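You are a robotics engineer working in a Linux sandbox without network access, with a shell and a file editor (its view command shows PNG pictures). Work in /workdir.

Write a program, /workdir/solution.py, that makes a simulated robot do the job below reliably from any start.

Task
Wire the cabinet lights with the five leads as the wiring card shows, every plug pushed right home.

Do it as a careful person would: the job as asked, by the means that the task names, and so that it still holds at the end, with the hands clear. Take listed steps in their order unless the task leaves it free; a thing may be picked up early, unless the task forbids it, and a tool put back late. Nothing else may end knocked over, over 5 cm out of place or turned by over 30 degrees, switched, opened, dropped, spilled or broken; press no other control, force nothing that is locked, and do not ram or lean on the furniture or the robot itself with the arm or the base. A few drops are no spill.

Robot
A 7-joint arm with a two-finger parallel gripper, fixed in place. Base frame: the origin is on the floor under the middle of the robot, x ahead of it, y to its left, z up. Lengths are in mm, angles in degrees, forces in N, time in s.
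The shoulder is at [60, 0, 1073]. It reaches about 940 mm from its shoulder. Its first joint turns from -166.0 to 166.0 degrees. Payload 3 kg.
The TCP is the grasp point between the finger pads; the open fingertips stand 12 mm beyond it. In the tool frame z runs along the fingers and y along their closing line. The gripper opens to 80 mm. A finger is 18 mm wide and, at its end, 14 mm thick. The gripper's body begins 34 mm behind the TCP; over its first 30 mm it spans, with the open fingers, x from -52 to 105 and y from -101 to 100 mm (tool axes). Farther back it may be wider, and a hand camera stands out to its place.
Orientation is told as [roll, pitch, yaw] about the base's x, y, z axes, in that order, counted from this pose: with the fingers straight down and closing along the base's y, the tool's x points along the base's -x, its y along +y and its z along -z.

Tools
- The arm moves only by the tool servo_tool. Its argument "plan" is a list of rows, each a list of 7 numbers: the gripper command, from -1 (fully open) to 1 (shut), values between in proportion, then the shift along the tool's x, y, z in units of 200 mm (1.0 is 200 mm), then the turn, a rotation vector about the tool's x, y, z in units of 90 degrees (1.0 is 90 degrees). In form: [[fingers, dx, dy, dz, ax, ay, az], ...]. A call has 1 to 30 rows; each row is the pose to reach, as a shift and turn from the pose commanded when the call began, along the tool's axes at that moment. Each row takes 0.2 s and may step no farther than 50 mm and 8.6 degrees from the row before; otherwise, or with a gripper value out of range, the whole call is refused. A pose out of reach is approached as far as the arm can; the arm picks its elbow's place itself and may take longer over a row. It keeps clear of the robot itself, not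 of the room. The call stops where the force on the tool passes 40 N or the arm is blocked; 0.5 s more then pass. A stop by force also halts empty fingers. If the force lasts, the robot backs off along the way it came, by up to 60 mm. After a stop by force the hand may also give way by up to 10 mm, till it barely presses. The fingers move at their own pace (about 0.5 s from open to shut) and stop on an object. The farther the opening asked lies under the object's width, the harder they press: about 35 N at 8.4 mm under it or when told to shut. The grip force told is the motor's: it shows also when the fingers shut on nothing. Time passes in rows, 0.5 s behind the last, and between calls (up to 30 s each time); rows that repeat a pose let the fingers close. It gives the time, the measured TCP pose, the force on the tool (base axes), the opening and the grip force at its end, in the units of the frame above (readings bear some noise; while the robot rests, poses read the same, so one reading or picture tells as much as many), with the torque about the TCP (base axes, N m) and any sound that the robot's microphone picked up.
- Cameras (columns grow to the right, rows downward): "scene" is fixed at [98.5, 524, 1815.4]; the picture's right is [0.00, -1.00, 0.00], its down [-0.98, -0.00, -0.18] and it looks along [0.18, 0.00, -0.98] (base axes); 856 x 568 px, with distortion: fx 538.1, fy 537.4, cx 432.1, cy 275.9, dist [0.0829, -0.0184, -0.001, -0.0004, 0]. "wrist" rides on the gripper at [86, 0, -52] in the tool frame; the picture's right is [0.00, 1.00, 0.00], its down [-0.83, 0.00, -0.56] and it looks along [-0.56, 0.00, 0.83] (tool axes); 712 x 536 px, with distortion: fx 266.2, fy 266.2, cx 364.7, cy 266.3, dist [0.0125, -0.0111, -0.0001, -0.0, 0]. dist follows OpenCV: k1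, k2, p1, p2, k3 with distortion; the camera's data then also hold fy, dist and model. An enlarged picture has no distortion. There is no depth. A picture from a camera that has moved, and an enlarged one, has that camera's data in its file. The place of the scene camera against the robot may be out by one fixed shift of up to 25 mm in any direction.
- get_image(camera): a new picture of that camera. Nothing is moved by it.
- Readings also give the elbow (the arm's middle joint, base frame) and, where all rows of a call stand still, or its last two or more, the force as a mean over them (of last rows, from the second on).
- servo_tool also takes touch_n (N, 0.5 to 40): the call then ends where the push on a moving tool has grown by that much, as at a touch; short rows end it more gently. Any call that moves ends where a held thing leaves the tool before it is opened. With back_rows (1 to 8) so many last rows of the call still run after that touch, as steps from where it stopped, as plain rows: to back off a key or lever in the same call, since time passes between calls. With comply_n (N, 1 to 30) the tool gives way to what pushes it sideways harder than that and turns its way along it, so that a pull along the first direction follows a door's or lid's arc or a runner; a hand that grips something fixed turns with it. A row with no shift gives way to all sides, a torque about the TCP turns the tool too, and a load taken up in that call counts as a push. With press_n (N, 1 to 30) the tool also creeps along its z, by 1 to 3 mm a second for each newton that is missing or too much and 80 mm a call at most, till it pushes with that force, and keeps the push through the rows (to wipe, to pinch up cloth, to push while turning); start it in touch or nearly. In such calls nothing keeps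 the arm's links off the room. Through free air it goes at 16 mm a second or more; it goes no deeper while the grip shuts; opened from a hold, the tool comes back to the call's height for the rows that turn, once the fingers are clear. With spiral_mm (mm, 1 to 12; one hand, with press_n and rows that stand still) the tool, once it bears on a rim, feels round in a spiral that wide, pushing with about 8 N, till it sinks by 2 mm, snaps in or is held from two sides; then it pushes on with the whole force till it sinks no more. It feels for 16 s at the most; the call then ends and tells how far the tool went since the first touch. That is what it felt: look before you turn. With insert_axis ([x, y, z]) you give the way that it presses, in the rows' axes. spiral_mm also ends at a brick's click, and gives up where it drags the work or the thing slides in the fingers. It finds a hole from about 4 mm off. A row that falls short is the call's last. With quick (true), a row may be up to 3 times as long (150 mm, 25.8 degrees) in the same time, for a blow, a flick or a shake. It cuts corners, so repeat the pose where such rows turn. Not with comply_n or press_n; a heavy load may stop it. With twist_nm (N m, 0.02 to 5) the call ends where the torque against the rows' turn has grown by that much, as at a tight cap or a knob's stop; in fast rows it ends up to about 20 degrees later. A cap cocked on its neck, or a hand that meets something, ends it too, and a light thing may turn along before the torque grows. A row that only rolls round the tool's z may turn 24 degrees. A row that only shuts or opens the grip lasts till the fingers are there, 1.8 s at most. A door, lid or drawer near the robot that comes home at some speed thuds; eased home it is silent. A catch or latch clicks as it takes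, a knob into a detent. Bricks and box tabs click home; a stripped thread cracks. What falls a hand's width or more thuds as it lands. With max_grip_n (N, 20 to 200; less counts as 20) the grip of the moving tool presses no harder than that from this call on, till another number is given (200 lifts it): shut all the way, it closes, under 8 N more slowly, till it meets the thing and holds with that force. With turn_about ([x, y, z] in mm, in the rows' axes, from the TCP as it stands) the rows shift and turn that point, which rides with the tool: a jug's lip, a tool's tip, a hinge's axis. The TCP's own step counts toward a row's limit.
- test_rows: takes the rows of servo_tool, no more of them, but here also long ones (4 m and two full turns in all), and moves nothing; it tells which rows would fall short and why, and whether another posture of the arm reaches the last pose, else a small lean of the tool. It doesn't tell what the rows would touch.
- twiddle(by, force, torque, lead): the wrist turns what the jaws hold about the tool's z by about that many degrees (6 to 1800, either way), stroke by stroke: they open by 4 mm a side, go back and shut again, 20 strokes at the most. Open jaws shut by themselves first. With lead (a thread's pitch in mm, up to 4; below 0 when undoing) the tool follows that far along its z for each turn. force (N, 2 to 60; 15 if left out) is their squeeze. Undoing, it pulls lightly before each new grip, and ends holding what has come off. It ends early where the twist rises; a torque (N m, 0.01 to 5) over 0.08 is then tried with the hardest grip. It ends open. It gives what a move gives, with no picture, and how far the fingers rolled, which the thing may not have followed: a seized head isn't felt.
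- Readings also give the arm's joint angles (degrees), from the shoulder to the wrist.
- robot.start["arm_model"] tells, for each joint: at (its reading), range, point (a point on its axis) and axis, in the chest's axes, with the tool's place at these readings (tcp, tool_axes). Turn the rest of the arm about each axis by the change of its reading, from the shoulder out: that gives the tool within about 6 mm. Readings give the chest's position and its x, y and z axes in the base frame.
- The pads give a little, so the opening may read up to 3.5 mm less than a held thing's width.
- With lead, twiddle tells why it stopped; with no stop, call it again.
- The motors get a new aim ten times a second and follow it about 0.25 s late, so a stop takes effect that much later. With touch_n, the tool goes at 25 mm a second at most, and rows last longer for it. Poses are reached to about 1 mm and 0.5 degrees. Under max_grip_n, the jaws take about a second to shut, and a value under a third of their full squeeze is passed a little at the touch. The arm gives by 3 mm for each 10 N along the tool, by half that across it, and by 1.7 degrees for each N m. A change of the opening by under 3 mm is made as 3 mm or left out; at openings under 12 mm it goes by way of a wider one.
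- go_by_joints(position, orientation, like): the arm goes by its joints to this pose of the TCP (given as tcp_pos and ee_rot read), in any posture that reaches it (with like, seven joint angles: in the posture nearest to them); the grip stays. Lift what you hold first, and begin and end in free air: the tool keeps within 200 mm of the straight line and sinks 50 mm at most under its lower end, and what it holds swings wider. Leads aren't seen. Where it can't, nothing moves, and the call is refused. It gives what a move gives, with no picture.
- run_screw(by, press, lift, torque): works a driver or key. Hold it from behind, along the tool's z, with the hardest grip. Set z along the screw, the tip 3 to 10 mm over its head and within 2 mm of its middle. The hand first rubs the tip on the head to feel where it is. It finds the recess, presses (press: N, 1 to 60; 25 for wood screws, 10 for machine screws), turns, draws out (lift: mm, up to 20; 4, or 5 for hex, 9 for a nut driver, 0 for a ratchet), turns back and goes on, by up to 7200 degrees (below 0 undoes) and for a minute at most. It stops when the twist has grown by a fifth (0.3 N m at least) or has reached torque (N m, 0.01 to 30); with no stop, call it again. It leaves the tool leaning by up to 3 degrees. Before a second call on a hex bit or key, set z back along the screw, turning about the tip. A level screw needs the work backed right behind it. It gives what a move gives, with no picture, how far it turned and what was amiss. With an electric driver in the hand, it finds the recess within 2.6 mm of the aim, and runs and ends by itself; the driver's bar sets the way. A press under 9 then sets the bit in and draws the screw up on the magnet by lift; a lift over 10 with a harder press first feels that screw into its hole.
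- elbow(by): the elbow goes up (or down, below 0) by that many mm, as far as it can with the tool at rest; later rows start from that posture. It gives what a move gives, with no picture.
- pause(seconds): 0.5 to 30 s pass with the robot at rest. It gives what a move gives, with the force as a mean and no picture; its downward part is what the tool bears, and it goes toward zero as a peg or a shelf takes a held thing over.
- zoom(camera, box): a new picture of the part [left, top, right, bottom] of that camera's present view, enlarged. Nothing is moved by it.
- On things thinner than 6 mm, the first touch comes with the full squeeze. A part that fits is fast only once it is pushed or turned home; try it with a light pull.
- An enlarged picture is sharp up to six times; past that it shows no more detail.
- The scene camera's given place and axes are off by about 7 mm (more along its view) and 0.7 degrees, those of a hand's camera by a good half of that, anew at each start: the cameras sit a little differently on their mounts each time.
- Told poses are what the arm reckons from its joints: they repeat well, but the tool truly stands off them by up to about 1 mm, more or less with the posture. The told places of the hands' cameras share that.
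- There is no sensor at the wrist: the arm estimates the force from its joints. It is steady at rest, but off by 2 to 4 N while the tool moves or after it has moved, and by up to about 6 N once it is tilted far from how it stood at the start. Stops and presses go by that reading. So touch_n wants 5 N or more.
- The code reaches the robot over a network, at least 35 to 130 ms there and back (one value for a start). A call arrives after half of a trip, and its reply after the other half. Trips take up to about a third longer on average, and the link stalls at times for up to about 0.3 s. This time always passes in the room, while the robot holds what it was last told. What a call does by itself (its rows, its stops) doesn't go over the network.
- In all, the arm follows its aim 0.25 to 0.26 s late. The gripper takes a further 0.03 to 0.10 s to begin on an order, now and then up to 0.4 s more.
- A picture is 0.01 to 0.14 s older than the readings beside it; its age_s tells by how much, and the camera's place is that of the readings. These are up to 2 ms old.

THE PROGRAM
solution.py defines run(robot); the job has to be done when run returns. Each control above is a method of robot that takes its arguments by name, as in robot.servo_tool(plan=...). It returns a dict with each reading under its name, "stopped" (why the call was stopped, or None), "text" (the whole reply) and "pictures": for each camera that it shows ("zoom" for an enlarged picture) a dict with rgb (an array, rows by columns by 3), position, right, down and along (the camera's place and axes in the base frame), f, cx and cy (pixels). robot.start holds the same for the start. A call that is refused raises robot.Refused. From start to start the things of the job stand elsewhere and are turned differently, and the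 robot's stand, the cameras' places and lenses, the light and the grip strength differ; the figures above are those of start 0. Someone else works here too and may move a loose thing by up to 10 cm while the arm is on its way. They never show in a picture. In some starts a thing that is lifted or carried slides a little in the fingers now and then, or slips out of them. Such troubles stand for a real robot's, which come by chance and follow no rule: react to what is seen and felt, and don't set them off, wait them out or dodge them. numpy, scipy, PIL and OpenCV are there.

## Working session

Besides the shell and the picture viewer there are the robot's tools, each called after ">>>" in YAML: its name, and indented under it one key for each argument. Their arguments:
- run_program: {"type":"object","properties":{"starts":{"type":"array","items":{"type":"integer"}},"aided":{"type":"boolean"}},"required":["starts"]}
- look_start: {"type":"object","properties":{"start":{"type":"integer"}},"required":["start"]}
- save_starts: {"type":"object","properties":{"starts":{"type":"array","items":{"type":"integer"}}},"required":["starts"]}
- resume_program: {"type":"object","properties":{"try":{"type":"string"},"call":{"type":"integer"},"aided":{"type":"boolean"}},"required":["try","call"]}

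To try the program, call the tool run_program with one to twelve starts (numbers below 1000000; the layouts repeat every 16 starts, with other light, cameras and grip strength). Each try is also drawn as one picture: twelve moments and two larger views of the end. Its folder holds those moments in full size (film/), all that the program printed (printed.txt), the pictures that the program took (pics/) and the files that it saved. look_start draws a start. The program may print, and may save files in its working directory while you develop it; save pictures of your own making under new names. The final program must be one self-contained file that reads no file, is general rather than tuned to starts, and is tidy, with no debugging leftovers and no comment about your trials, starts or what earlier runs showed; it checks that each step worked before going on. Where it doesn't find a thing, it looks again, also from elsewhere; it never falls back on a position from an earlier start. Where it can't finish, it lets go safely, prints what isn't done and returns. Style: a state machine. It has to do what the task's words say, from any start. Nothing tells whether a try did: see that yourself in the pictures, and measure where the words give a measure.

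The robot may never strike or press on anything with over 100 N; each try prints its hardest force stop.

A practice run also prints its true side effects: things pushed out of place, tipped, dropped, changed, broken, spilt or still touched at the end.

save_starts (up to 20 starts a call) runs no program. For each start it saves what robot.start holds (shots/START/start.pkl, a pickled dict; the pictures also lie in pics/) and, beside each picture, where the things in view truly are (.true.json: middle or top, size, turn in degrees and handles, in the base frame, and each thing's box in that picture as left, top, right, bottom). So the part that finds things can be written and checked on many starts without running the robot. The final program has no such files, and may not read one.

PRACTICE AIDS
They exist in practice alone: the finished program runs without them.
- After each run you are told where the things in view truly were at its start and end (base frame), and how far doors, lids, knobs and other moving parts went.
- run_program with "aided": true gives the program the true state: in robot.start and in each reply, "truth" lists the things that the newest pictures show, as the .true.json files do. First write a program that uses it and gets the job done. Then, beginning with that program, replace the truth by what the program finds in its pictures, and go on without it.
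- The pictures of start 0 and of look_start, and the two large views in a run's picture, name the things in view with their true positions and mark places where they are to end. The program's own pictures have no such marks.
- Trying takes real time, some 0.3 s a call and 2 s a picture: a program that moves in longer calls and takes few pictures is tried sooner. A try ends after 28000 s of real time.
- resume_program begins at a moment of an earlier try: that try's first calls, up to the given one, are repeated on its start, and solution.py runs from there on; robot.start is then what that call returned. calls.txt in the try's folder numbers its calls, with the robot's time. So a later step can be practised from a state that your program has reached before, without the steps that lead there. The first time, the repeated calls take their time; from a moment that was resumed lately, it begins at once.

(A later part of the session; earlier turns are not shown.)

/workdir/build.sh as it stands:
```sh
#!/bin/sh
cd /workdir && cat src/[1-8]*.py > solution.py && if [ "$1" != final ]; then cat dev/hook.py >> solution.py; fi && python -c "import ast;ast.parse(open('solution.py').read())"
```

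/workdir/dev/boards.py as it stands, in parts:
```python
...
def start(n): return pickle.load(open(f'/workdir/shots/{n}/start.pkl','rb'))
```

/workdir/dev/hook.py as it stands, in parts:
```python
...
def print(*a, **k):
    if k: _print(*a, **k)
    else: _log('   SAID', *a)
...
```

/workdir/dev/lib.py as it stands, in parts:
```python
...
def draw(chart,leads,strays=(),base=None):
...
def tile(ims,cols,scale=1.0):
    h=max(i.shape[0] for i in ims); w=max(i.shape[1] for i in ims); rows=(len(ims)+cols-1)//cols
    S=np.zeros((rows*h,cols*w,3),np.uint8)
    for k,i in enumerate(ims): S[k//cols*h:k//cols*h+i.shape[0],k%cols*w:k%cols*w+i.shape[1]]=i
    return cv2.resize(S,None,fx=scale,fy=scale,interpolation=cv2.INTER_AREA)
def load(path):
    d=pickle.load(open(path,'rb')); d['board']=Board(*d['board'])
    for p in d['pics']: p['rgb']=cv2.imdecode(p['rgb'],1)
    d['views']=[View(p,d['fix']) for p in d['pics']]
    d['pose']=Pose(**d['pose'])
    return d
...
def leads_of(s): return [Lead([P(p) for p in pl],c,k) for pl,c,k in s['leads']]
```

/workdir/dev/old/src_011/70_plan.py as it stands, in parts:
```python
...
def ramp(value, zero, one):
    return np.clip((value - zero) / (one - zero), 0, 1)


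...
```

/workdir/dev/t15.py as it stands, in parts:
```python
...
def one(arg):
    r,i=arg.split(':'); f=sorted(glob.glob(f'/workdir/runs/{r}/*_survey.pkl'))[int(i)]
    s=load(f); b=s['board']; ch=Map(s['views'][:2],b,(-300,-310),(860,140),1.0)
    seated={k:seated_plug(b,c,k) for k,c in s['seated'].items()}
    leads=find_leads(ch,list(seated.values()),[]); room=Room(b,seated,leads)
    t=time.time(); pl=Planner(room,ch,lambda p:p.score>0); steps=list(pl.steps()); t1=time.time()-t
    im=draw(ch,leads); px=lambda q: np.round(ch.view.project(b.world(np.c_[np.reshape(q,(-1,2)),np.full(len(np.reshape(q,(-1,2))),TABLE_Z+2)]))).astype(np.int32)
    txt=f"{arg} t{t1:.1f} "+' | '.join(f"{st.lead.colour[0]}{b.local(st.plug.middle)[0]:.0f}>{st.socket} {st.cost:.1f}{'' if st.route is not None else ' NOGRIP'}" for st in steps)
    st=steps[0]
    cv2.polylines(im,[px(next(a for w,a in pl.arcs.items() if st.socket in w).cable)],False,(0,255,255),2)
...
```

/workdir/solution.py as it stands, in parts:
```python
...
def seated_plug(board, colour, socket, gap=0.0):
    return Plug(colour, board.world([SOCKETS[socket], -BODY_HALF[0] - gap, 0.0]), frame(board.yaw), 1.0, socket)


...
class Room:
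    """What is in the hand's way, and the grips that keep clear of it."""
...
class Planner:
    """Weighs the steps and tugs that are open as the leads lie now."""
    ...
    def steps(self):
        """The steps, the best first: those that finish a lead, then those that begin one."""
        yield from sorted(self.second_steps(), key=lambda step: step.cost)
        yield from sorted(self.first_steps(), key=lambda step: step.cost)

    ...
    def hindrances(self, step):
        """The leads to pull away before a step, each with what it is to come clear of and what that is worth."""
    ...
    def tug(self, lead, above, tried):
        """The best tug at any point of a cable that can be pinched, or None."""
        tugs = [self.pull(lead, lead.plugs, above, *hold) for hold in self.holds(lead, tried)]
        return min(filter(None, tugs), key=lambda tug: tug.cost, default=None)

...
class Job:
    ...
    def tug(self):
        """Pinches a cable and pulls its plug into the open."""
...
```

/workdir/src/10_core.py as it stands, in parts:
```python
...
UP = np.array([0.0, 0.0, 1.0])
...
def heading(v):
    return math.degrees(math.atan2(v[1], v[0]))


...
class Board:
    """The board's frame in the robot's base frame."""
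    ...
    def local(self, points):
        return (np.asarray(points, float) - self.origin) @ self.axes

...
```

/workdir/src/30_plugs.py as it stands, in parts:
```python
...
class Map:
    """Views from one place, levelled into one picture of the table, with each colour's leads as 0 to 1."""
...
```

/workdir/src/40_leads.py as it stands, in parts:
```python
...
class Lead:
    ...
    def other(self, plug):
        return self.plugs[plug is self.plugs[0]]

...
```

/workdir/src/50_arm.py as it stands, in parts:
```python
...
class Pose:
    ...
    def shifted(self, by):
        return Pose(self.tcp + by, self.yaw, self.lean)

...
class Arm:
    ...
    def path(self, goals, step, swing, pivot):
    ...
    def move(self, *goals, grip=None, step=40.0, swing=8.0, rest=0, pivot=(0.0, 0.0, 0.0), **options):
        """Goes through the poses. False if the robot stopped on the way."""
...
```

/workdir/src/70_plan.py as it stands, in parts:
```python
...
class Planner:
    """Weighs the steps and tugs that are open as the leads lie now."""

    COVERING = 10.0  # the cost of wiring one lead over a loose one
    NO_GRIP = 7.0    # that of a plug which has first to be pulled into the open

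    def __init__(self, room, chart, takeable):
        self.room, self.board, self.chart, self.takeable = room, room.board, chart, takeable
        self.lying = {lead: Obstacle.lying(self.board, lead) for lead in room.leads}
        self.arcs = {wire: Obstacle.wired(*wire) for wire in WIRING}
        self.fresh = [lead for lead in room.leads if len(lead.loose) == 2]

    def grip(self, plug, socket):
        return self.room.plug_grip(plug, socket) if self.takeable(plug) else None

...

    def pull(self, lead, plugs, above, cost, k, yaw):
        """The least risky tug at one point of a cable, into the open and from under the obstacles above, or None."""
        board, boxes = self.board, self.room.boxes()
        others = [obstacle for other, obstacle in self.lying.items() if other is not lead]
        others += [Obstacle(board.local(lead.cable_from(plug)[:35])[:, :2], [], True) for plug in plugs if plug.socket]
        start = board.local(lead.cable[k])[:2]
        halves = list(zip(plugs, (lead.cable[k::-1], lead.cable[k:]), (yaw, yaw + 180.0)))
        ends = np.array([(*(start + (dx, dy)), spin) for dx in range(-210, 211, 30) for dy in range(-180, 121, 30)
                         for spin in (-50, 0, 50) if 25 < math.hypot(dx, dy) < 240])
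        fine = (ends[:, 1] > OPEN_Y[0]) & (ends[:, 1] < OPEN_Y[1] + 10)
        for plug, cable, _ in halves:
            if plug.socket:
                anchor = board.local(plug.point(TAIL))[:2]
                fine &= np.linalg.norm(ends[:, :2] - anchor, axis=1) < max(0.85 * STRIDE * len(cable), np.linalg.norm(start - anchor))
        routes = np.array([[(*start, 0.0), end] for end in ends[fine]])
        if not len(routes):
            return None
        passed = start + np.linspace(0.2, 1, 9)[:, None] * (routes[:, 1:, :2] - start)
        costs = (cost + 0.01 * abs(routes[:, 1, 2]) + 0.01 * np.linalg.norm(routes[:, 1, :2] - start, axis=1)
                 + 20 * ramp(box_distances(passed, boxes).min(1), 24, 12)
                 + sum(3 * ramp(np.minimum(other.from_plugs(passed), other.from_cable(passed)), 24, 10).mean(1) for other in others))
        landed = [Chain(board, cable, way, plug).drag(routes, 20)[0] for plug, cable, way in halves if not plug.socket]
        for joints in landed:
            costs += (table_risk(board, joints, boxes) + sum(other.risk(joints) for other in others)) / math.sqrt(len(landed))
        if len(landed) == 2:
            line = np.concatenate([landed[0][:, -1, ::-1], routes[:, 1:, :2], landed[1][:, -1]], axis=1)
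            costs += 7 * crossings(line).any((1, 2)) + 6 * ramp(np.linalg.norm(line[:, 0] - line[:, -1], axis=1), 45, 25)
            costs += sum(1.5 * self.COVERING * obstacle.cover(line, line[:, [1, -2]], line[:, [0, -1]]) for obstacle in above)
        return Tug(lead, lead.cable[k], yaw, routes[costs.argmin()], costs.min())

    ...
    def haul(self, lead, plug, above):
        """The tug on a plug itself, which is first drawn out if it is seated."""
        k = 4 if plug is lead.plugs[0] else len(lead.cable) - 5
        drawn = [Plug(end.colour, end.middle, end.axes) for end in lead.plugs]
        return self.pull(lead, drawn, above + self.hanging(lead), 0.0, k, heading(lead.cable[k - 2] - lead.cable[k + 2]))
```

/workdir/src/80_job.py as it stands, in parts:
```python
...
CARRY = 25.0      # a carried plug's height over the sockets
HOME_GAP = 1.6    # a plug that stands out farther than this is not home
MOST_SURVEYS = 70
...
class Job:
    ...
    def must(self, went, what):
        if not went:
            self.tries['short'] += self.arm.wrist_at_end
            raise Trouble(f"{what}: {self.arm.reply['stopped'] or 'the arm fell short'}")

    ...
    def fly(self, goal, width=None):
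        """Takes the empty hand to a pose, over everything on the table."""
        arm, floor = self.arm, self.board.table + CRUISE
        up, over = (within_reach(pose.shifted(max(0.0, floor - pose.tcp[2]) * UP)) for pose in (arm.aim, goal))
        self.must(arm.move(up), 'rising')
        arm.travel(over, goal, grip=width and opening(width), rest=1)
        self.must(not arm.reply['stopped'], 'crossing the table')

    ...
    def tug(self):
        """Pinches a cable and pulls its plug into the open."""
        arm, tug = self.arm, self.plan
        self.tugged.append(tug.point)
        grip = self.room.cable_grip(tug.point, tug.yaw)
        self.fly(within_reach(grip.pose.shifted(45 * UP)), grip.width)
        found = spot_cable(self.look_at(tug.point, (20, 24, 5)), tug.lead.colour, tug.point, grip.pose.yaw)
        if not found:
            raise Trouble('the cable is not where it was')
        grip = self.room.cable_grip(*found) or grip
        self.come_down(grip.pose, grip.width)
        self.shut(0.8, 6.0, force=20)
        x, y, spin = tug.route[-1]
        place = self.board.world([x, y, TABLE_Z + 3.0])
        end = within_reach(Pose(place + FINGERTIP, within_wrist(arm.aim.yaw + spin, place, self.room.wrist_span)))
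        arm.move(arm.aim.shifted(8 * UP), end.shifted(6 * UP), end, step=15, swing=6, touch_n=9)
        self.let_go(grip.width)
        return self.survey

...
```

```bash
cd /workdir/dev && ls ../runs/025_start200/*.pkl | sed -n 12,26p; ls ../runs/025_start200/film; sed -n 86,125p ../runs/025_start200/log.txt | cut -c1-170; cat > t34.py <<'E'
from lib import *
R='/workdir/runs/025_start200/'
ims=[]
fs=sorted(glob.glob(R+'*_survey.pkl'))
for f in [f for f in fs if 95<=int(f.split('/')[-1][:4])<=125]:
    s=load(f); ch=Map(s['views'][:2],s['board'],(150,-220),(650,70),0.6)
    im=draw(ch,leads_of(s)); cv2.putText(im,f.split('/')[-1],(5,20),0,0.7,(0,255,255),2); ims.append(im)
s=load(R+'0109_tug.pkl'); ims.append(s['views'][0].rgb[...,::-1])
cv2.imwrite('a.png',tile(ims,2))
E
python3 t34.py
```

```text
../runs/025_start200/0071_align.pkl
../runs/025_start200/0078_release.pkl
../runs/025_start200/0083_survey.pkl
../runs/025_start200/0088_approach.pkl
../runs/025_start200/0091_pick.pkl
../runs/025_start200/0100_survey.pkl
../runs/025_start200/0109_tug.pkl
../runs/025_start200/0119_survey.pkl
../runs/025_start200/0128_tug.pkl
../runs/025_start200/0132_survey.pkl
../runs/025_start200/0137_approach.pkl
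../runs/025_start200/0140_pick.pkl
../runs/025_start200/0142_align.pkl
../runs/025_start200/0149_release.pkl
../runs/025_start200/0153_survey.pkl
00_0s.png
01_25s.png
02_66s.png
03_103s.png
04_139s.png
05_181s.png
06_252s.png
07_323s.png
08_406s.png
09_512s.png
10_669s.png
11_811s.png
   TROUBLE carry Trouble('carrying: INJECTED slip')
   SAID carry: carrying: INJECTED slip
#94 t=183 recover
#96 t=186 [20.0, 30.0, 25.0, 117.0, -20.0, 37.0, 18.0] survey
   lead c4 L168 r[-96.8, -125.5, -26.0] h-4 d0 s0.82 | r[-100.8, -182.9, -26.0] h-4 d0 s0.81
   lead c4 L174 b[142.6, -134.4, -26.0] h4 d0 s0.82 | b[144.6, -192.8, -26.0] h0 d0 s0.81
   lead c4 L324 w[697.6, -27.6, -26.0] h30 d0 s0.86 | w[667.0, 21.9, -26.0] h30 d0 s0.86
   lead c5 L315 w[454.3, -67.1, -26.0] h53 d-0 s0.88 | w[275.2, -32.5, -26.0] h113 d-0 s0.89
#100 t=190 choose
   TUG white [[287.0, -63.0, 0.0], [407.0, -153.0, 0.0]] c5.0
#100 t=190 tug
   cable ([-0.9, 0.5, 0.0], 0.0)
   shut 2.3 22.1 [-0.5, 0.0, 2.3] t 204.3
      #107 stopped=stopped in row 11: touch heard=None F=[2.4, 4.5, 2.9] w=2.3
#109 t=220 [9.0, 27.0, 23.0, 133.0, -25.0, 24.0, -8.0] survey
      #110 stopped=stopped in row 2: the force on the tool passed its limit at 47 N (the readings are from after the stop) heard=None F=[4.6, 7.6, -4.5] w=16.4
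   TROUBLE survey Trouble('rising: stopped in row 2: the force on the tool passed its limit at 47 N (the readings are from after the stop); the commanded pose is now the 
   SAID survey: rising: stopped in row 2: the force on the tool passed its limit at 47 N (the readings are from after the stop); the commanded pose is now the measured on
#110 t=222 recover
#110 t=222 [4.0, 20.0, 30.0, 132.0, -16.0, 31.0, -16.0] survey
      #112 stopped=stopped in row 2: the force on the tool passed its limit at 50 N (the readings are from after the stop) heard=None F=[10.2, 12.5, -18.2] w=17.2
   TROUBLE survey Trouble('crossing the table: stopped in row 2: the force on the tool passed its limit at 50 N (the readings are from after the stop); the commanded pose
   SAID survey: crossing the table: stopped in row 2: the force on the tool passed its limit at 50 N (the readings are from after the stop); the commanded pose is now the
#112 t=224 recover
#112 t=224 [3.0, 18.0, 33.0, 131.0, -12.0, 34.0, -18.0] survey
      #114 stopped=stopped in row 2: the force on the tool passed its limit at 51 N (the readings are from after the stop) heard=None F=[-1.8, 0.9, 2.4] w=16.2
   TROUBLE survey Trouble('crossing the table: stopped in row 2: the force on the tool passed its limit at 51 N (the readings are from after the stop); the commanded pose
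   SAID survey: crossing the table: stopped in row 2: the force on the tool passed its limit at 51 N (the readings are from after the stop); the commanded pose is now the
#114 t=225 recover
#114 t=225 [4.0, 16.0, 33.0, 130.0, -10.0, 38.0, -18.0] survey
   lead c4 L165 r[-96.8, -125.5, -26.0] h-4 d0 s0.80 | r[-101.7, -183.9, -26.0] h-8 d0 s0.79
   lead c4 L174 b[142.6, -134.4, -26.0] h4 d0 s0.84 | b[144.6, -192.8, -26.0] h4 d0 s0.82
   lead c4 L324 w[697.6, -27.6, -26.0] h30 d0 s0.88 | w[667.0, 21.9, -26.0] h30 d0 s0.87
   lead c5 L315 w[442.4, -72.1, -26.0] h94 d-0 s0.85 | w[357.3, -94.8, -26.0] h101 d-0 s0.87
#119 t=230 choose
   TUG white [[452.0, -148.0, 0.0], [572.0, -148.0, 50.0]] c5.1
#119 t=230 tug
   cable ([-0.7, 0.7, 0.0], 0.0)
   shut 2.6 21.8 [0.1, 0.8, 1.7] t 245.5
#128 t=255 [-16.0, 36.0, 28.0, 121.0, -32.0, 31.0, -61.0] survey
```

View /workdir/dev/a.png

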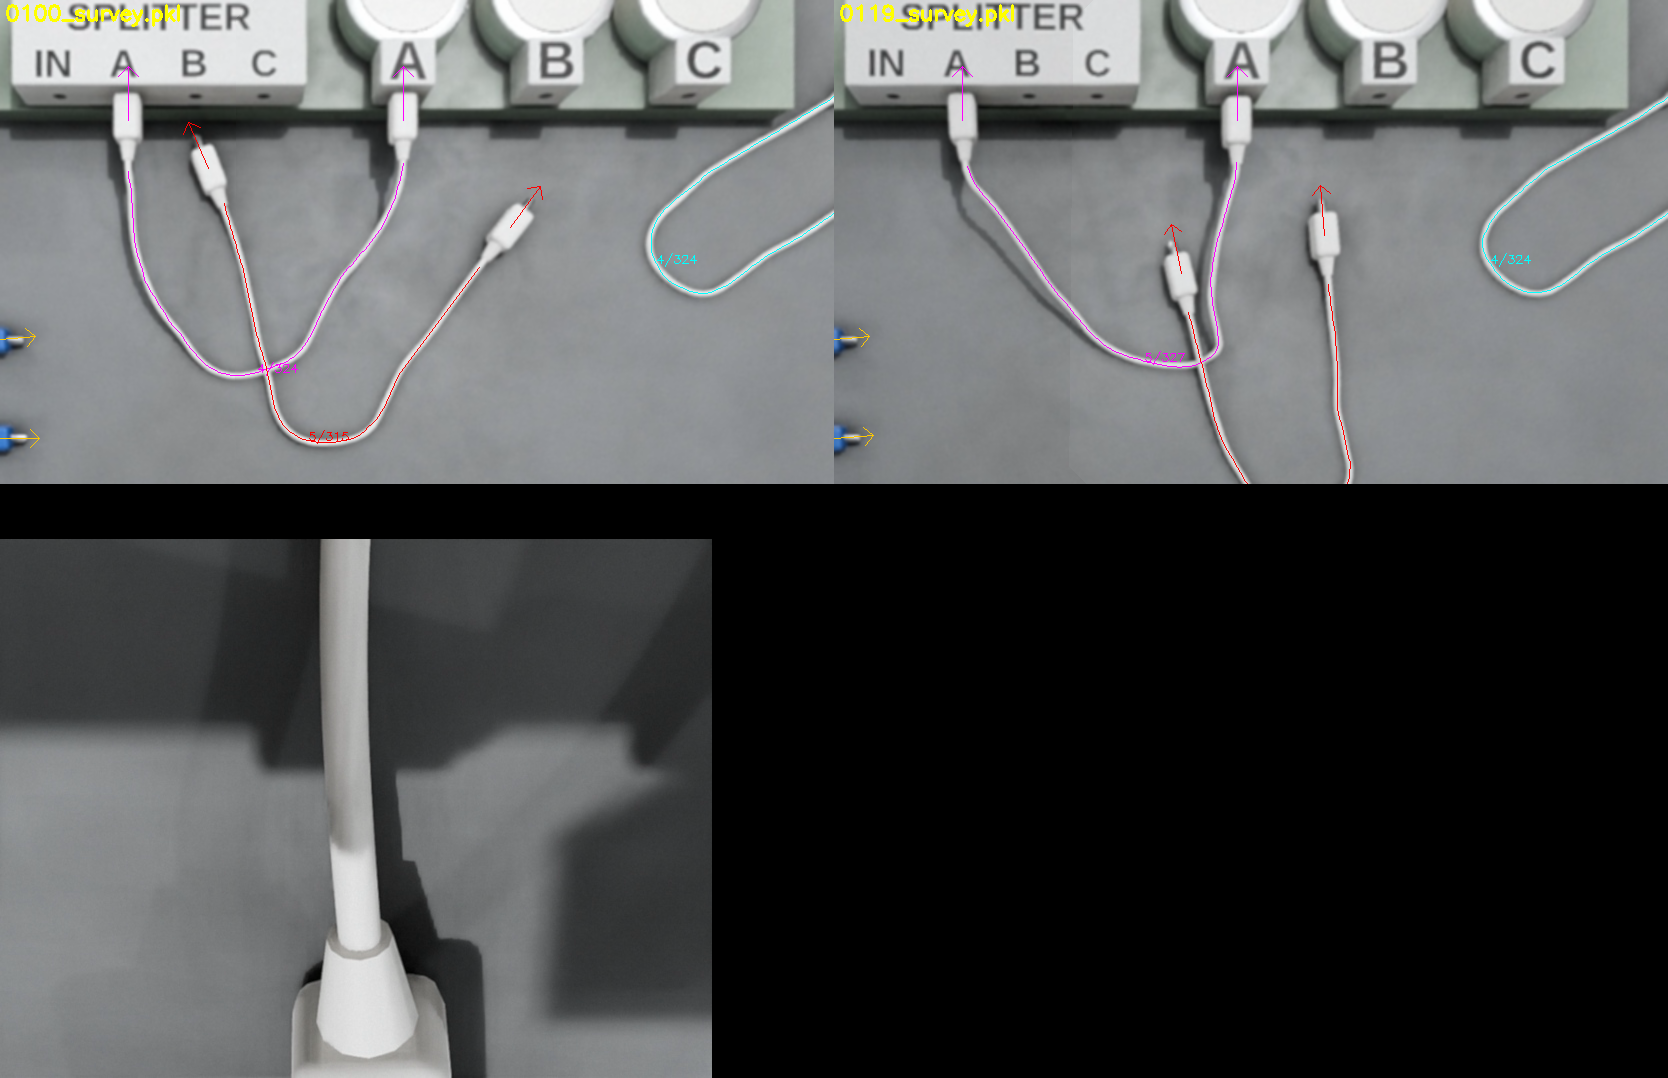

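```bash
cd /workdir/dev && cat > t35.py <<'E'
from lib import *
import re
n=0
for d in sorted(glob.glob('/workdir/runs/01[5-9]_start*')+glob.glob('/workdir/runs/02*_start*')):
    if not os.path.exists(d+'/log.txt'): continue
    L=open(d+'/log.txt').read().split('\n')
    for k,l in enumerate(L):
        m=re.match(r'   TUG (red|blue|white) (\[\[.*\]\]) c(.*)',l)
        if not m: continue
        call=int(L[k-1].split()[0][1:])
        fs=[f for f in sorted(glob.glob(d+'/*_survey.pkl')) if int(f.split('/')[-1][:4])<=call]
        if not fs: continue
        s=pickle.load(open(fs[-1],'rb')); b=Board(*s['board']); leads=leads_of(s)
        r=np.array(eval(m.group(2)))[:,:2]; way=r[0]+np.linspace(0,1,60)[:,None]*(r[1]-r[0])
        own=min(leads,key=lambda l:np.linalg.norm(b.local(l.cable)[:,:2]-r[0],axis=1).min())
        def dist(ls): return min([999]+[np.linalg.norm(b.local(l.cable)[:,None,:2]-way,axis=2).min() for l in ls])
        h=dist([l for l in leads if l is not own and len(l.loose)<2]); f=dist([l for l in leads if l is not own and len(l.loose)==2])
        end=next((j for j in range(k+2,len(L)) if L[j].endswith('survey')),k+6)
        ev=[x.strip()[:60] for x in L[k+2:end+3] if 'stopped=' in x or 'SAID' in x]
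        n+=1
        if h<22 or ev: print(d[-15:],call,m.group(1),'own loose',len(own.loose),'hang %.0f loose %.0f'%(h,f),'c',m.group(3),ev)
print(n)
E
python3 t35.py; grep -l "left the\|leaves the\|no longer" ../runs/*/log.txt | head -20; grep -h "SAID" ../runs/01[5-9]*/log.txt ../runs/02*/log.txt | cut -c1-110 | sort | uniq -c | sort -rn
```

```text
ns/018_start201 48 white own loose 1 hang 999 loose 199 c 1.1 ['SAID tug: the cable is not where it was']
ns/018_start202 120 white own loose 1 hang 30 loose 255 c 15.2 ['SAID tug: the cable is not where it was']
ns/018_start202 127 white own loose 1 hang 33 loose 260 c 21.8 ['#132 stopped=stopped in row 6: touch heard=None F=[-0.2, -0.', '#134 stopped=stopped in row 10: touch heard=None F=[0.2, -0.']
ns/018_start202 162 white own loose 1 hang 68 loose 321 c 2.6 ['SAID tug: the cable is not where it was']
ns/018_start202 169 white own loose 1 hang 69 loose 328 c 5.7 ['SAID tug: the cable is not where it was']
ns/018_start202 176 white own loose 1 hang 71 loose 328 c 8.7 ['SAID tug: the cable is not where it was']
ns/018_start202 183 white own loose 1 hang 77 loose 330 c 8.8 ['SAID tug: the cable is not where it was']
ns/018_start202 235 white own loose 1 hang 56 loose 395 c 9.5 ['#240 stopped=stopped in row 5: touch heard=None F=[0.1, -1.7']
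ns/018_start202 276 white own loose 1 hang 39 loose 428 c 5.9 ['SAID tug: the cable is not where it was']
ns/018_start202 283 white own loose 1 hang 92 loose 417 c 7.1 ['#288 stopped=stopped in row 6: touch heard=None F=[0.5, -0.7', '#290 stopped=stopped in row 4: touch heard=None F=[4.3, 2.2,']
019_start173567 167 white own loose 2 hang 16 loose 80 c 5.9 []
021_start173567 76 blue own loose 1 hang 81 loose 999 c 11.6 ['#81 stopped=stopped in row 5: touch heard=None F=[0.9, -1.0,', '#83 stopped=stopped in row 5: touch heard=None F=[-0.7, -0.2']
021_start173567 89 blue own loose 1 hang 74 loose 999 c 11.6 ['#94 stopped=stopped in row 5: touch heard=None F=[-0.5, -0.4']
021_start173567 102 blue own loose 1 hang 62 loose 999 c 16.5 ['#107 stopped=stopped in row 5: touch heard=None F=[0.2, 0.3,']
021_start173567 115 blue own loose 1 hang 61 loose 999 c 10.4 ['#120 stopped=stopped in row 5: touch heard=None F=[-0.1, -0.']
022_start173567 22 white own loose 2 hang 999 loose 152 c 1.5 ['#28 stopped=stopped in row 2: the force on the tool passed i']
022_start173567 109 blue own loose 2 hang 343 loose 85 c 1.6 ['#114 stopped=stopped in row 5: touch heard=None F=[0.7, -1.0', 'SAID tug: the fingers closed to 0.0 mm']
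022_start180002 128 white own loose 1 hang 13 loose 300 c 2.6 []
022_start180007 140 white own loose 1 hang 29 loose 111 c 3.5 ['#145 stopped=stopped in row 6: touch heard=None F=[0.6, 0.0,']
022_start180015 22 white own loose 2 hang 999 loose 150 c 1.5 ['#27 stopped=stopped in row 6: touch heard=None F=[-1.1, 0.8,']
022_start180015 199 blue own loose 2 hang 21 loose 213 c 3.2 []
ns/025_start200 100 white own loose 2 hang 2 loose 151 c 5.0 ['#107 stopped=stopped in row 11: touch heard=None F=[2.4, 4.5', '#110 stopped=stopped in row 2: the force on the tool passed ']
ns/025_start200 248 white own loose 2 hang 21 loose 92 c 2.7 []
ns/025_start202 119 white own loose 1 hang 22 loose 249 c 14.7 ['#124 stopped=stopped in row 5: touch heard=None F=[0.4, -0.2', 'SAID tug: coming down: stopped in row 5: the force on the to']
ns/025_start202 128 white own loose 1 hang 54 loose 285 c 6.6 ['SAID tug: the cable is not where it was']
ns/025_start202 135 white own loose 1 hang 74 loose 305 c 7.0 ['#140 stopped=stopped in row 6: touch heard=None F=[0.9, -0.2', 'SAID tug: coming down: stopped in row 6: the force on the to']
ns/025_start202 144 white own loose 1 hang 34 loose 264 c 9.4 ['SAID tug: the cable is not where it was']
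ns/025_start202 151 white own loose 1 hang 56 loose 286 c 9.6 ['SAID tug: the fingers closed to 0.0 mm']
ns/025_start202 164 white own loose 1 hang 70 loose 298 c 10.0 ['#169 stopped=stopped in row 5: touch heard=None F=[1.1, 0.8,', 'SAID tug: coming down: stopped in row 5: the force on the to']
78
     20    SAID carry: carrying: INJECTED slip
      9    SAID tug: the cable is not where it was
      5    SAID find_sockets: the sockets are not in sight
      3    SAID pick: the fingers closed to 18.3 mm
      2    SAID tug: the fingers closed to 0.0 mm
      2    SAID tug: coming down: stopped in row 5: the force on the tool changed by as much as was asked; the command
      2    SAID not done: dimmer OUT has no plug
      2    SAID approach: there is no room for the fingers
      1    SAID tug: coming down: stopped in row 6: the force on the tool changed by as much as was asked; the command
      1    SAID survey: rising: stopped in row 2: the force on the tool passed its limit at 47 N (the readings are fro
      1    SAID survey: crossing the table: stopped in row 2: the force on the tool passed its limit at 51 N (the read
      1    SAID survey: crossing the table: stopped in row 2: the force on the tool passed its limit at 50 N (the read
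      1    SAID pick: there is no room for the fingers
      1    SAID pick: the fingers closed to 18.5 mm
      1    SAID pick: the fingers closed to 18.1 mm
      1    SAID not done: splitter IN has no plug
      1    SAID not done: splitter C has no plug
      1    SAID not done: splitter B has no plug
      1    SAID not done: splitter A has no plug
      1    SAID not done: light C has no plug
      1    SAID not done: light B has no plug
      1    SAID not done: light A has no plug
      1    SAID not done: driver OUT has no plug
      1    SAID not done: dimmer IN has no plug
      1    SAID back_out: the pin does not go in
      1    SAID align: the plug sits too badly in the fingers
```

```bash
cd /workdir/dev && cat > t36.py <<'E'
import re,glob,numpy as np
D=[];G=[]
for d in sorted(glob.glob('/workdir/runs/02[23]_start*')+glob.glob('/workdir/runs/019_start*')):
    if '190008' in d: continue
    L=open(d+'/log.txt').read().split('\n'); rel={}; st=''; o=[]
    for l in L:
        if l.startswith('#'): st=l.split()[-1]
        m=re.match(r'   gap (\w+ \w+) (-?[\d.]+)',l)
        if m:
            n,g=m.group(1),float(m.group(2))
            if st=='release': rel[n]=g
            elif n in rel: D.append((g-rel[n],g-min(rel[n],0),g,rel[n],d[-12:],n))
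a=np.array([x[:4] for x in D])
for k,n in enumerate(['diff','vs min0','abs','release']): print(n,np.round(np.percentile(a[:,k],[0,1,5,50,95,99,100]),2))
for x in sorted(D,key=lambda x:-x[1])[:12]: print(np.round(x[:4],1),x[4:])
E
python3 t36.py
```

```text
diff [-0.7 -0.6 -0.4  0.   0.5  1.1  1.8]
vs min0 [-0.5 -0.4 -0.3  0.1  0.7  1.1  1.8]
abs [-1.7  -1.07 -0.75 -0.1   0.5   0.8   1.1 ]
release [-1.7  -1.5  -0.9  -0.1   0.5   0.87  1.  ]
[ 1.8  1.8  0.1 -1.7] ('_start180007', 'splitter A')
[ 1.2  1.2 -0.3 -1.5] ('_start180007', 'dimmer OUT')
[ 1.2  1.2  1.  -0.2] ('_start190010', 'splitter IN')
[ 1.1  1.1 -0.5 -1.6] ('_start117399', 'dimmer OUT')
[ 1.1  1.1 -0.4 -1.5] ('_start180007', 'light A')
[0.9 1.1 1.1 0.2] ('_start190010', 'splitter A')
[0.4 1.  1.  0.6] ('_start173567', 'splitter B')
[ 0.9  0.9 -0.5 -1.4] ('_start180007', 'splitter A')
[0.3 0.8 0.8 0.5] ('_start117399', 'light C')
[-0.2  0.8  0.8  1. ] ('_start173567', 'splitter B')
[ 0.8  0.8 -0.2 -1. ] ('_start180002', 'dimmer OUT')
[0.5 0.8 0.8 0.3] ('_start190010', 'splitter B')
```

```bash
cd /workdir && python3 - <<'E'
def sub(path, old, new):
    s=open(path).read(); assert s.count(old)==1,(path,old,s.count(old)); open(path,'w').write(s.replace(old,new))
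sub('src/80_job.py',"HOME_GAP = 1.6 ","HOME_GAP = 1.3 ")
sub('src/80_job.py',"self.must(arm.move(up), 'rising')","self.must(arm.move(up, step=15), 'rising')")
sub('src/80_job.py',"""        arm.move(arm.aim.shifted(8 * UP), end.shifted(6 * UP), end, step=15, swing=6, touch_n=9)
""","""        start = arm.aim.shifted(8 * UP)
        if not arm.move(start, end.shifted(6 * UP), end, step=15, swing=6, touch_n=9):  # caught: give it slack
            arm.move(arm.aim.shifted(0.3 * (start.tcp - arm.aim.tcp)), step=5, touch_n=9)
""")
sub('src/70_plan.py','''    def pull(self, lead, plugs, above, cost, k, yaw):
''','''    def pull(self, lead, plugs, above, cost, k, yaw, snag=SNAG):
''')
sub('src/70_plan.py','''    NO_GRIP = 7.0    # that of a plug which has first to be pulled into the open
''','''    NO_GRIP = 7.0    # that of a plug which has first to be pulled into the open
    SNAG = 15.0      # that of drawing the fingertips through a hanging cable
''')
sub('src/70_plan.py',"np.linspace(0.2, 1, 9)[:, None]","np.linspace(0.2, 1, 25)[:, None]")
sub('src/70_plan.py',"""other.from_cable(passed)), 24, 10).mean(1) for other in others))
""","""other.from_cable(passed)), 24, 10).mean(1)
                       + snag * other.hangs * ramp(other.from_cable(passed).min(1), 12, 6) for other in others))
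""")
sub('src/70_plan.py',"heading(lead.cable[k - 2] - lead.cable[k + 2]))\n","heading(lead.cable[k - 2] - lead.cable[k + 2]), snag=0.0)\n")
E
./build.sh; cd dev; cat t15.py
```

```text
"""planner preview on survey dumps: t15.py run:index ..."""
from lib import *
import multiprocessing as mp
def one(arg):
    r,i=arg.split(':'); f=sorted(glob.glob(f'/workdir/runs/{r}/*_survey.pkl'))[int(i)]
    s=load(f); b=s['board']; ch=Map(s['views'][:2],b,(-300,-310),(860,140),1.0)
    seated={k:seated_plug(b,c,k) for k,c in s['seated'].items()}
    leads=find_leads(ch,list(seated.values()),[]); room=Room(b,seated,leads)
    t=time.time(); pl=Planner(room,ch,lambda p:p.score>0); steps=list(pl.steps()); t1=time.time()-t
    im=draw(ch,leads); px=lambda q: np.round(ch.view.project(b.world(np.c_[np.reshape(q,(-1,2)),np.full(len(np.reshape(q,(-1,2))),TABLE_Z+2)]))).astype(np.int32)
    txt=f"{arg} t{t1:.1f} "+' | '.join(f"{st.lead.colour[0]}{b.local(st.plug.middle)[0]:.0f}>{st.socket} {st.cost:.1f}{'' if st.route is not None else ' NOGRIP'}" for st in steps)
    st=steps[0]
    cv2.polylines(im,[px(next(a for w,a in pl.arcs.items() if st.socket in w).cable)],False,(0,255,255),2)
    if st.route is not None:
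        cv2.polylines(im,[px(st.route[:,:2])],False,(0,0,0),2)
        if len(st.lead.loose)==2:
            routes,joints,_=pl.routes(st.lead,st.plug,st.socket); k=[np.array_equal(x,st.route) for x in routes].index(True)
            cv2.polylines(im,[px(joints[k,-1])],False,(0,255,0),2)
    for lead,above,worth in pl.hindrances(st):
        t=time.time(); tug=pl.tug(lead,above,[])
        txt+=f"\n     hindrance {lead.colour} {b.local(lead.cable)[:,0].mean():.0f} worth {worth:.1f} tug {tug and (np.round(tug.route).tolist(),round(tug.cost,1))} t{time.time()-t:.1f}"
        if tug:
            a,c=px(tug.route[:,:2]); cv2.arrowedLine(im,tuple(a),tuple(c),(0,0,255),2)
            k=int(np.linalg.norm(lead.cable-tug.point,axis=1).argmin())
            for plug,cable,way in zip(lead.plugs,(lead.cable[k::-1],lead.cable[k:]),(tug.yaw,tug.yaw+180)):
                if not plug.socket: cv2.polylines(im,[px(np.vstack([tug.route[1,:2],Chain(b,cable,way,plug).drag([tug.route],20)[0][0,-1]]))],False,(0,128,255),2)
    for tug in [pl.haul(l,l.other(l.loose[0]),[]) for l in leads if len(l.loose)==1]+[t for _,t in pl.burdens(st)]:
        if tug:
            lead=tug.lead; txt+=f"\n     haul {tug and (np.round(tug.route).tolist(),round(tug.cost,1))}"
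            a,c=px(tug.route[:,:2]); cv2.arrowedLine(im,tuple(a),tuple(c),(255,0,0),2)
            k=int(np.linalg.norm(lead.cable-tug.point,axis=1).argmin())
            for plug,cable,way in zip(lead.plugs,(lead.cable[k::-1],lead.cable[k:]),(tug.yaw,tug.yaw+180)):
                cv2.polylines(im,[px(np.vstack([tug.route[1,:2],Chain(b,cable,way,plug).drag([tug.route],20)[0][0,-1]]))],False,(255,128,128),2)
    im=im[60:430,100:1130].copy(); cv2.putText(im,arg,(5,360),0,0.9,(0,255,255),2)
    return txt,im
with mp.Pool(2) as pool: R=pool.map(one,sys.argv[1:])
for t,_ in R: print(t)
cv2.imwrite('a.png',tile([i for _,i in R],3,0.62))
```

```bash
cd /workdir/dev && ls ../runs/025_start200/*_survey.pkl | head -6; python3 t15.py 025_start200:4 022_start180015:0 022_start173567:0
```

```text
../runs/025_start200/0022_survey.pkl
../runs/025_start200/0039_survey.pkl
../runs/025_start200/0061_survey.pkl
../runs/025_start200/0083_survey.pkl
../runs/025_start200/0100_survey.pkl
../runs/025_start200/0119_survey.pkl
025_start200:4 t1.2 b143>dimmer OUT 13.4 | w454>light B 13.4 | r-97>driver OUT 13.6 | w667>splitter C 23.9
022_start180015:0 t2.2 w550>splitter C 24.6 | w412>splitter C 26.1 | w261>splitter A 27.2 | b125>dimmer OUT 34.9 | r-52>dimmer IN 35.0
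022_start173567:0 t2.1 w411>splitter C 25.2 | w549>splitter C 25.7 | w261>splitter C 27.3 | b125>dimmer OUT 34.7 | r-51>dimmer IN 35.6
     hindrance white 470 worth 12.5 tug ([[529.0, -236.0, 0.0], [589.0, -206.0, 0.0]], np.float64(1.5)) t0.9
```

View /workdir/dev/a.png

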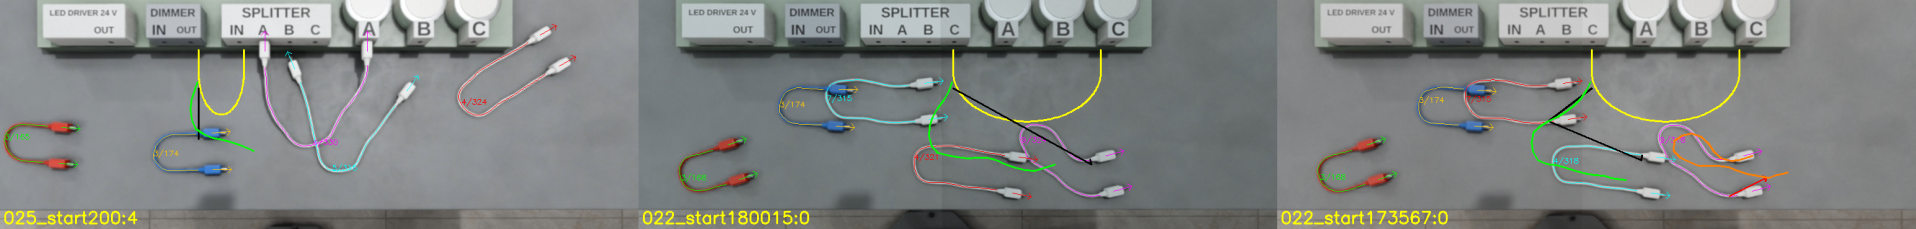

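```bash
cd /workdir/dev && cat > t37.py <<'E'
from lib import *
s=load('/workdir/runs/025_start200/0100_survey.pkl'); b=s['board']; ch=Map(s['views'][:2],b,(-300,-310),(860,140),1.0)
seated={k:seated_plug(b,c,k) for k,c in s['seated'].items()}
leads=leads_of(s); pl=Planner(Room(b,seated,leads),ch,lambda p:p.score>0)
for st in pl.steps():
    for lead,above,worth in pl.hindrances(st):
        t=pl.tug(lead,above,[]); print(st.socket,lead.colour,worth,t and (np.round(t.route).tolist(),round(t.cost,1)))
E
python3 t37.py; cd ..; ./build.sh; cat dev/fault.py >> solution.py
```

```text
light B white 15.0 ([[385.0, -163.0, 0.0], [535.0, -193.0, 50.0]], np.float64(5.5))
splitter C white 15.0 ([[426.0, -104.0, 0.0], [636.0, -194.0, 50.0]], np.float64(7.8))
```

```bash
cd /workdir && sed -i 's/^    return next((n for n, p in _KEYS.items().*$/    return next((n for n, p in _KEYS.items() if np.linalg.norm(np.array(p) - job.robot.start["tcp_pos"]) < 3), 200 + 2 * (int(sum(job.robot.start["tcp_pos"]) * 10) % 2))/' dev/fault.py && ./build.sh && cat dev/fault.py >> solution.py && python3 -c "import solution" && tail -28 solution.py | head -8
```

```text
# ======== fault injection (development only)
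_KEYS = {200: [436.2, 297.3, 1067.3], 201: [439.2, 219.9, 1003.8], 202: [394.9, 44.7, 1038.9], 203: [376.9, 147.7, 1086.6]}
_rng = np.random.default_rng(5)
def _mode(job):
    return next((n for n, p in _KEYS.items() if np.linalg.norm(np.array(p) - job.robot.start["tcp_pos"]) < 3), 200 + 2 * (int(sum(job.robot.start["tcp_pos"]) * 10) % 2))
_carry = Job.carry
def carry(self):
```

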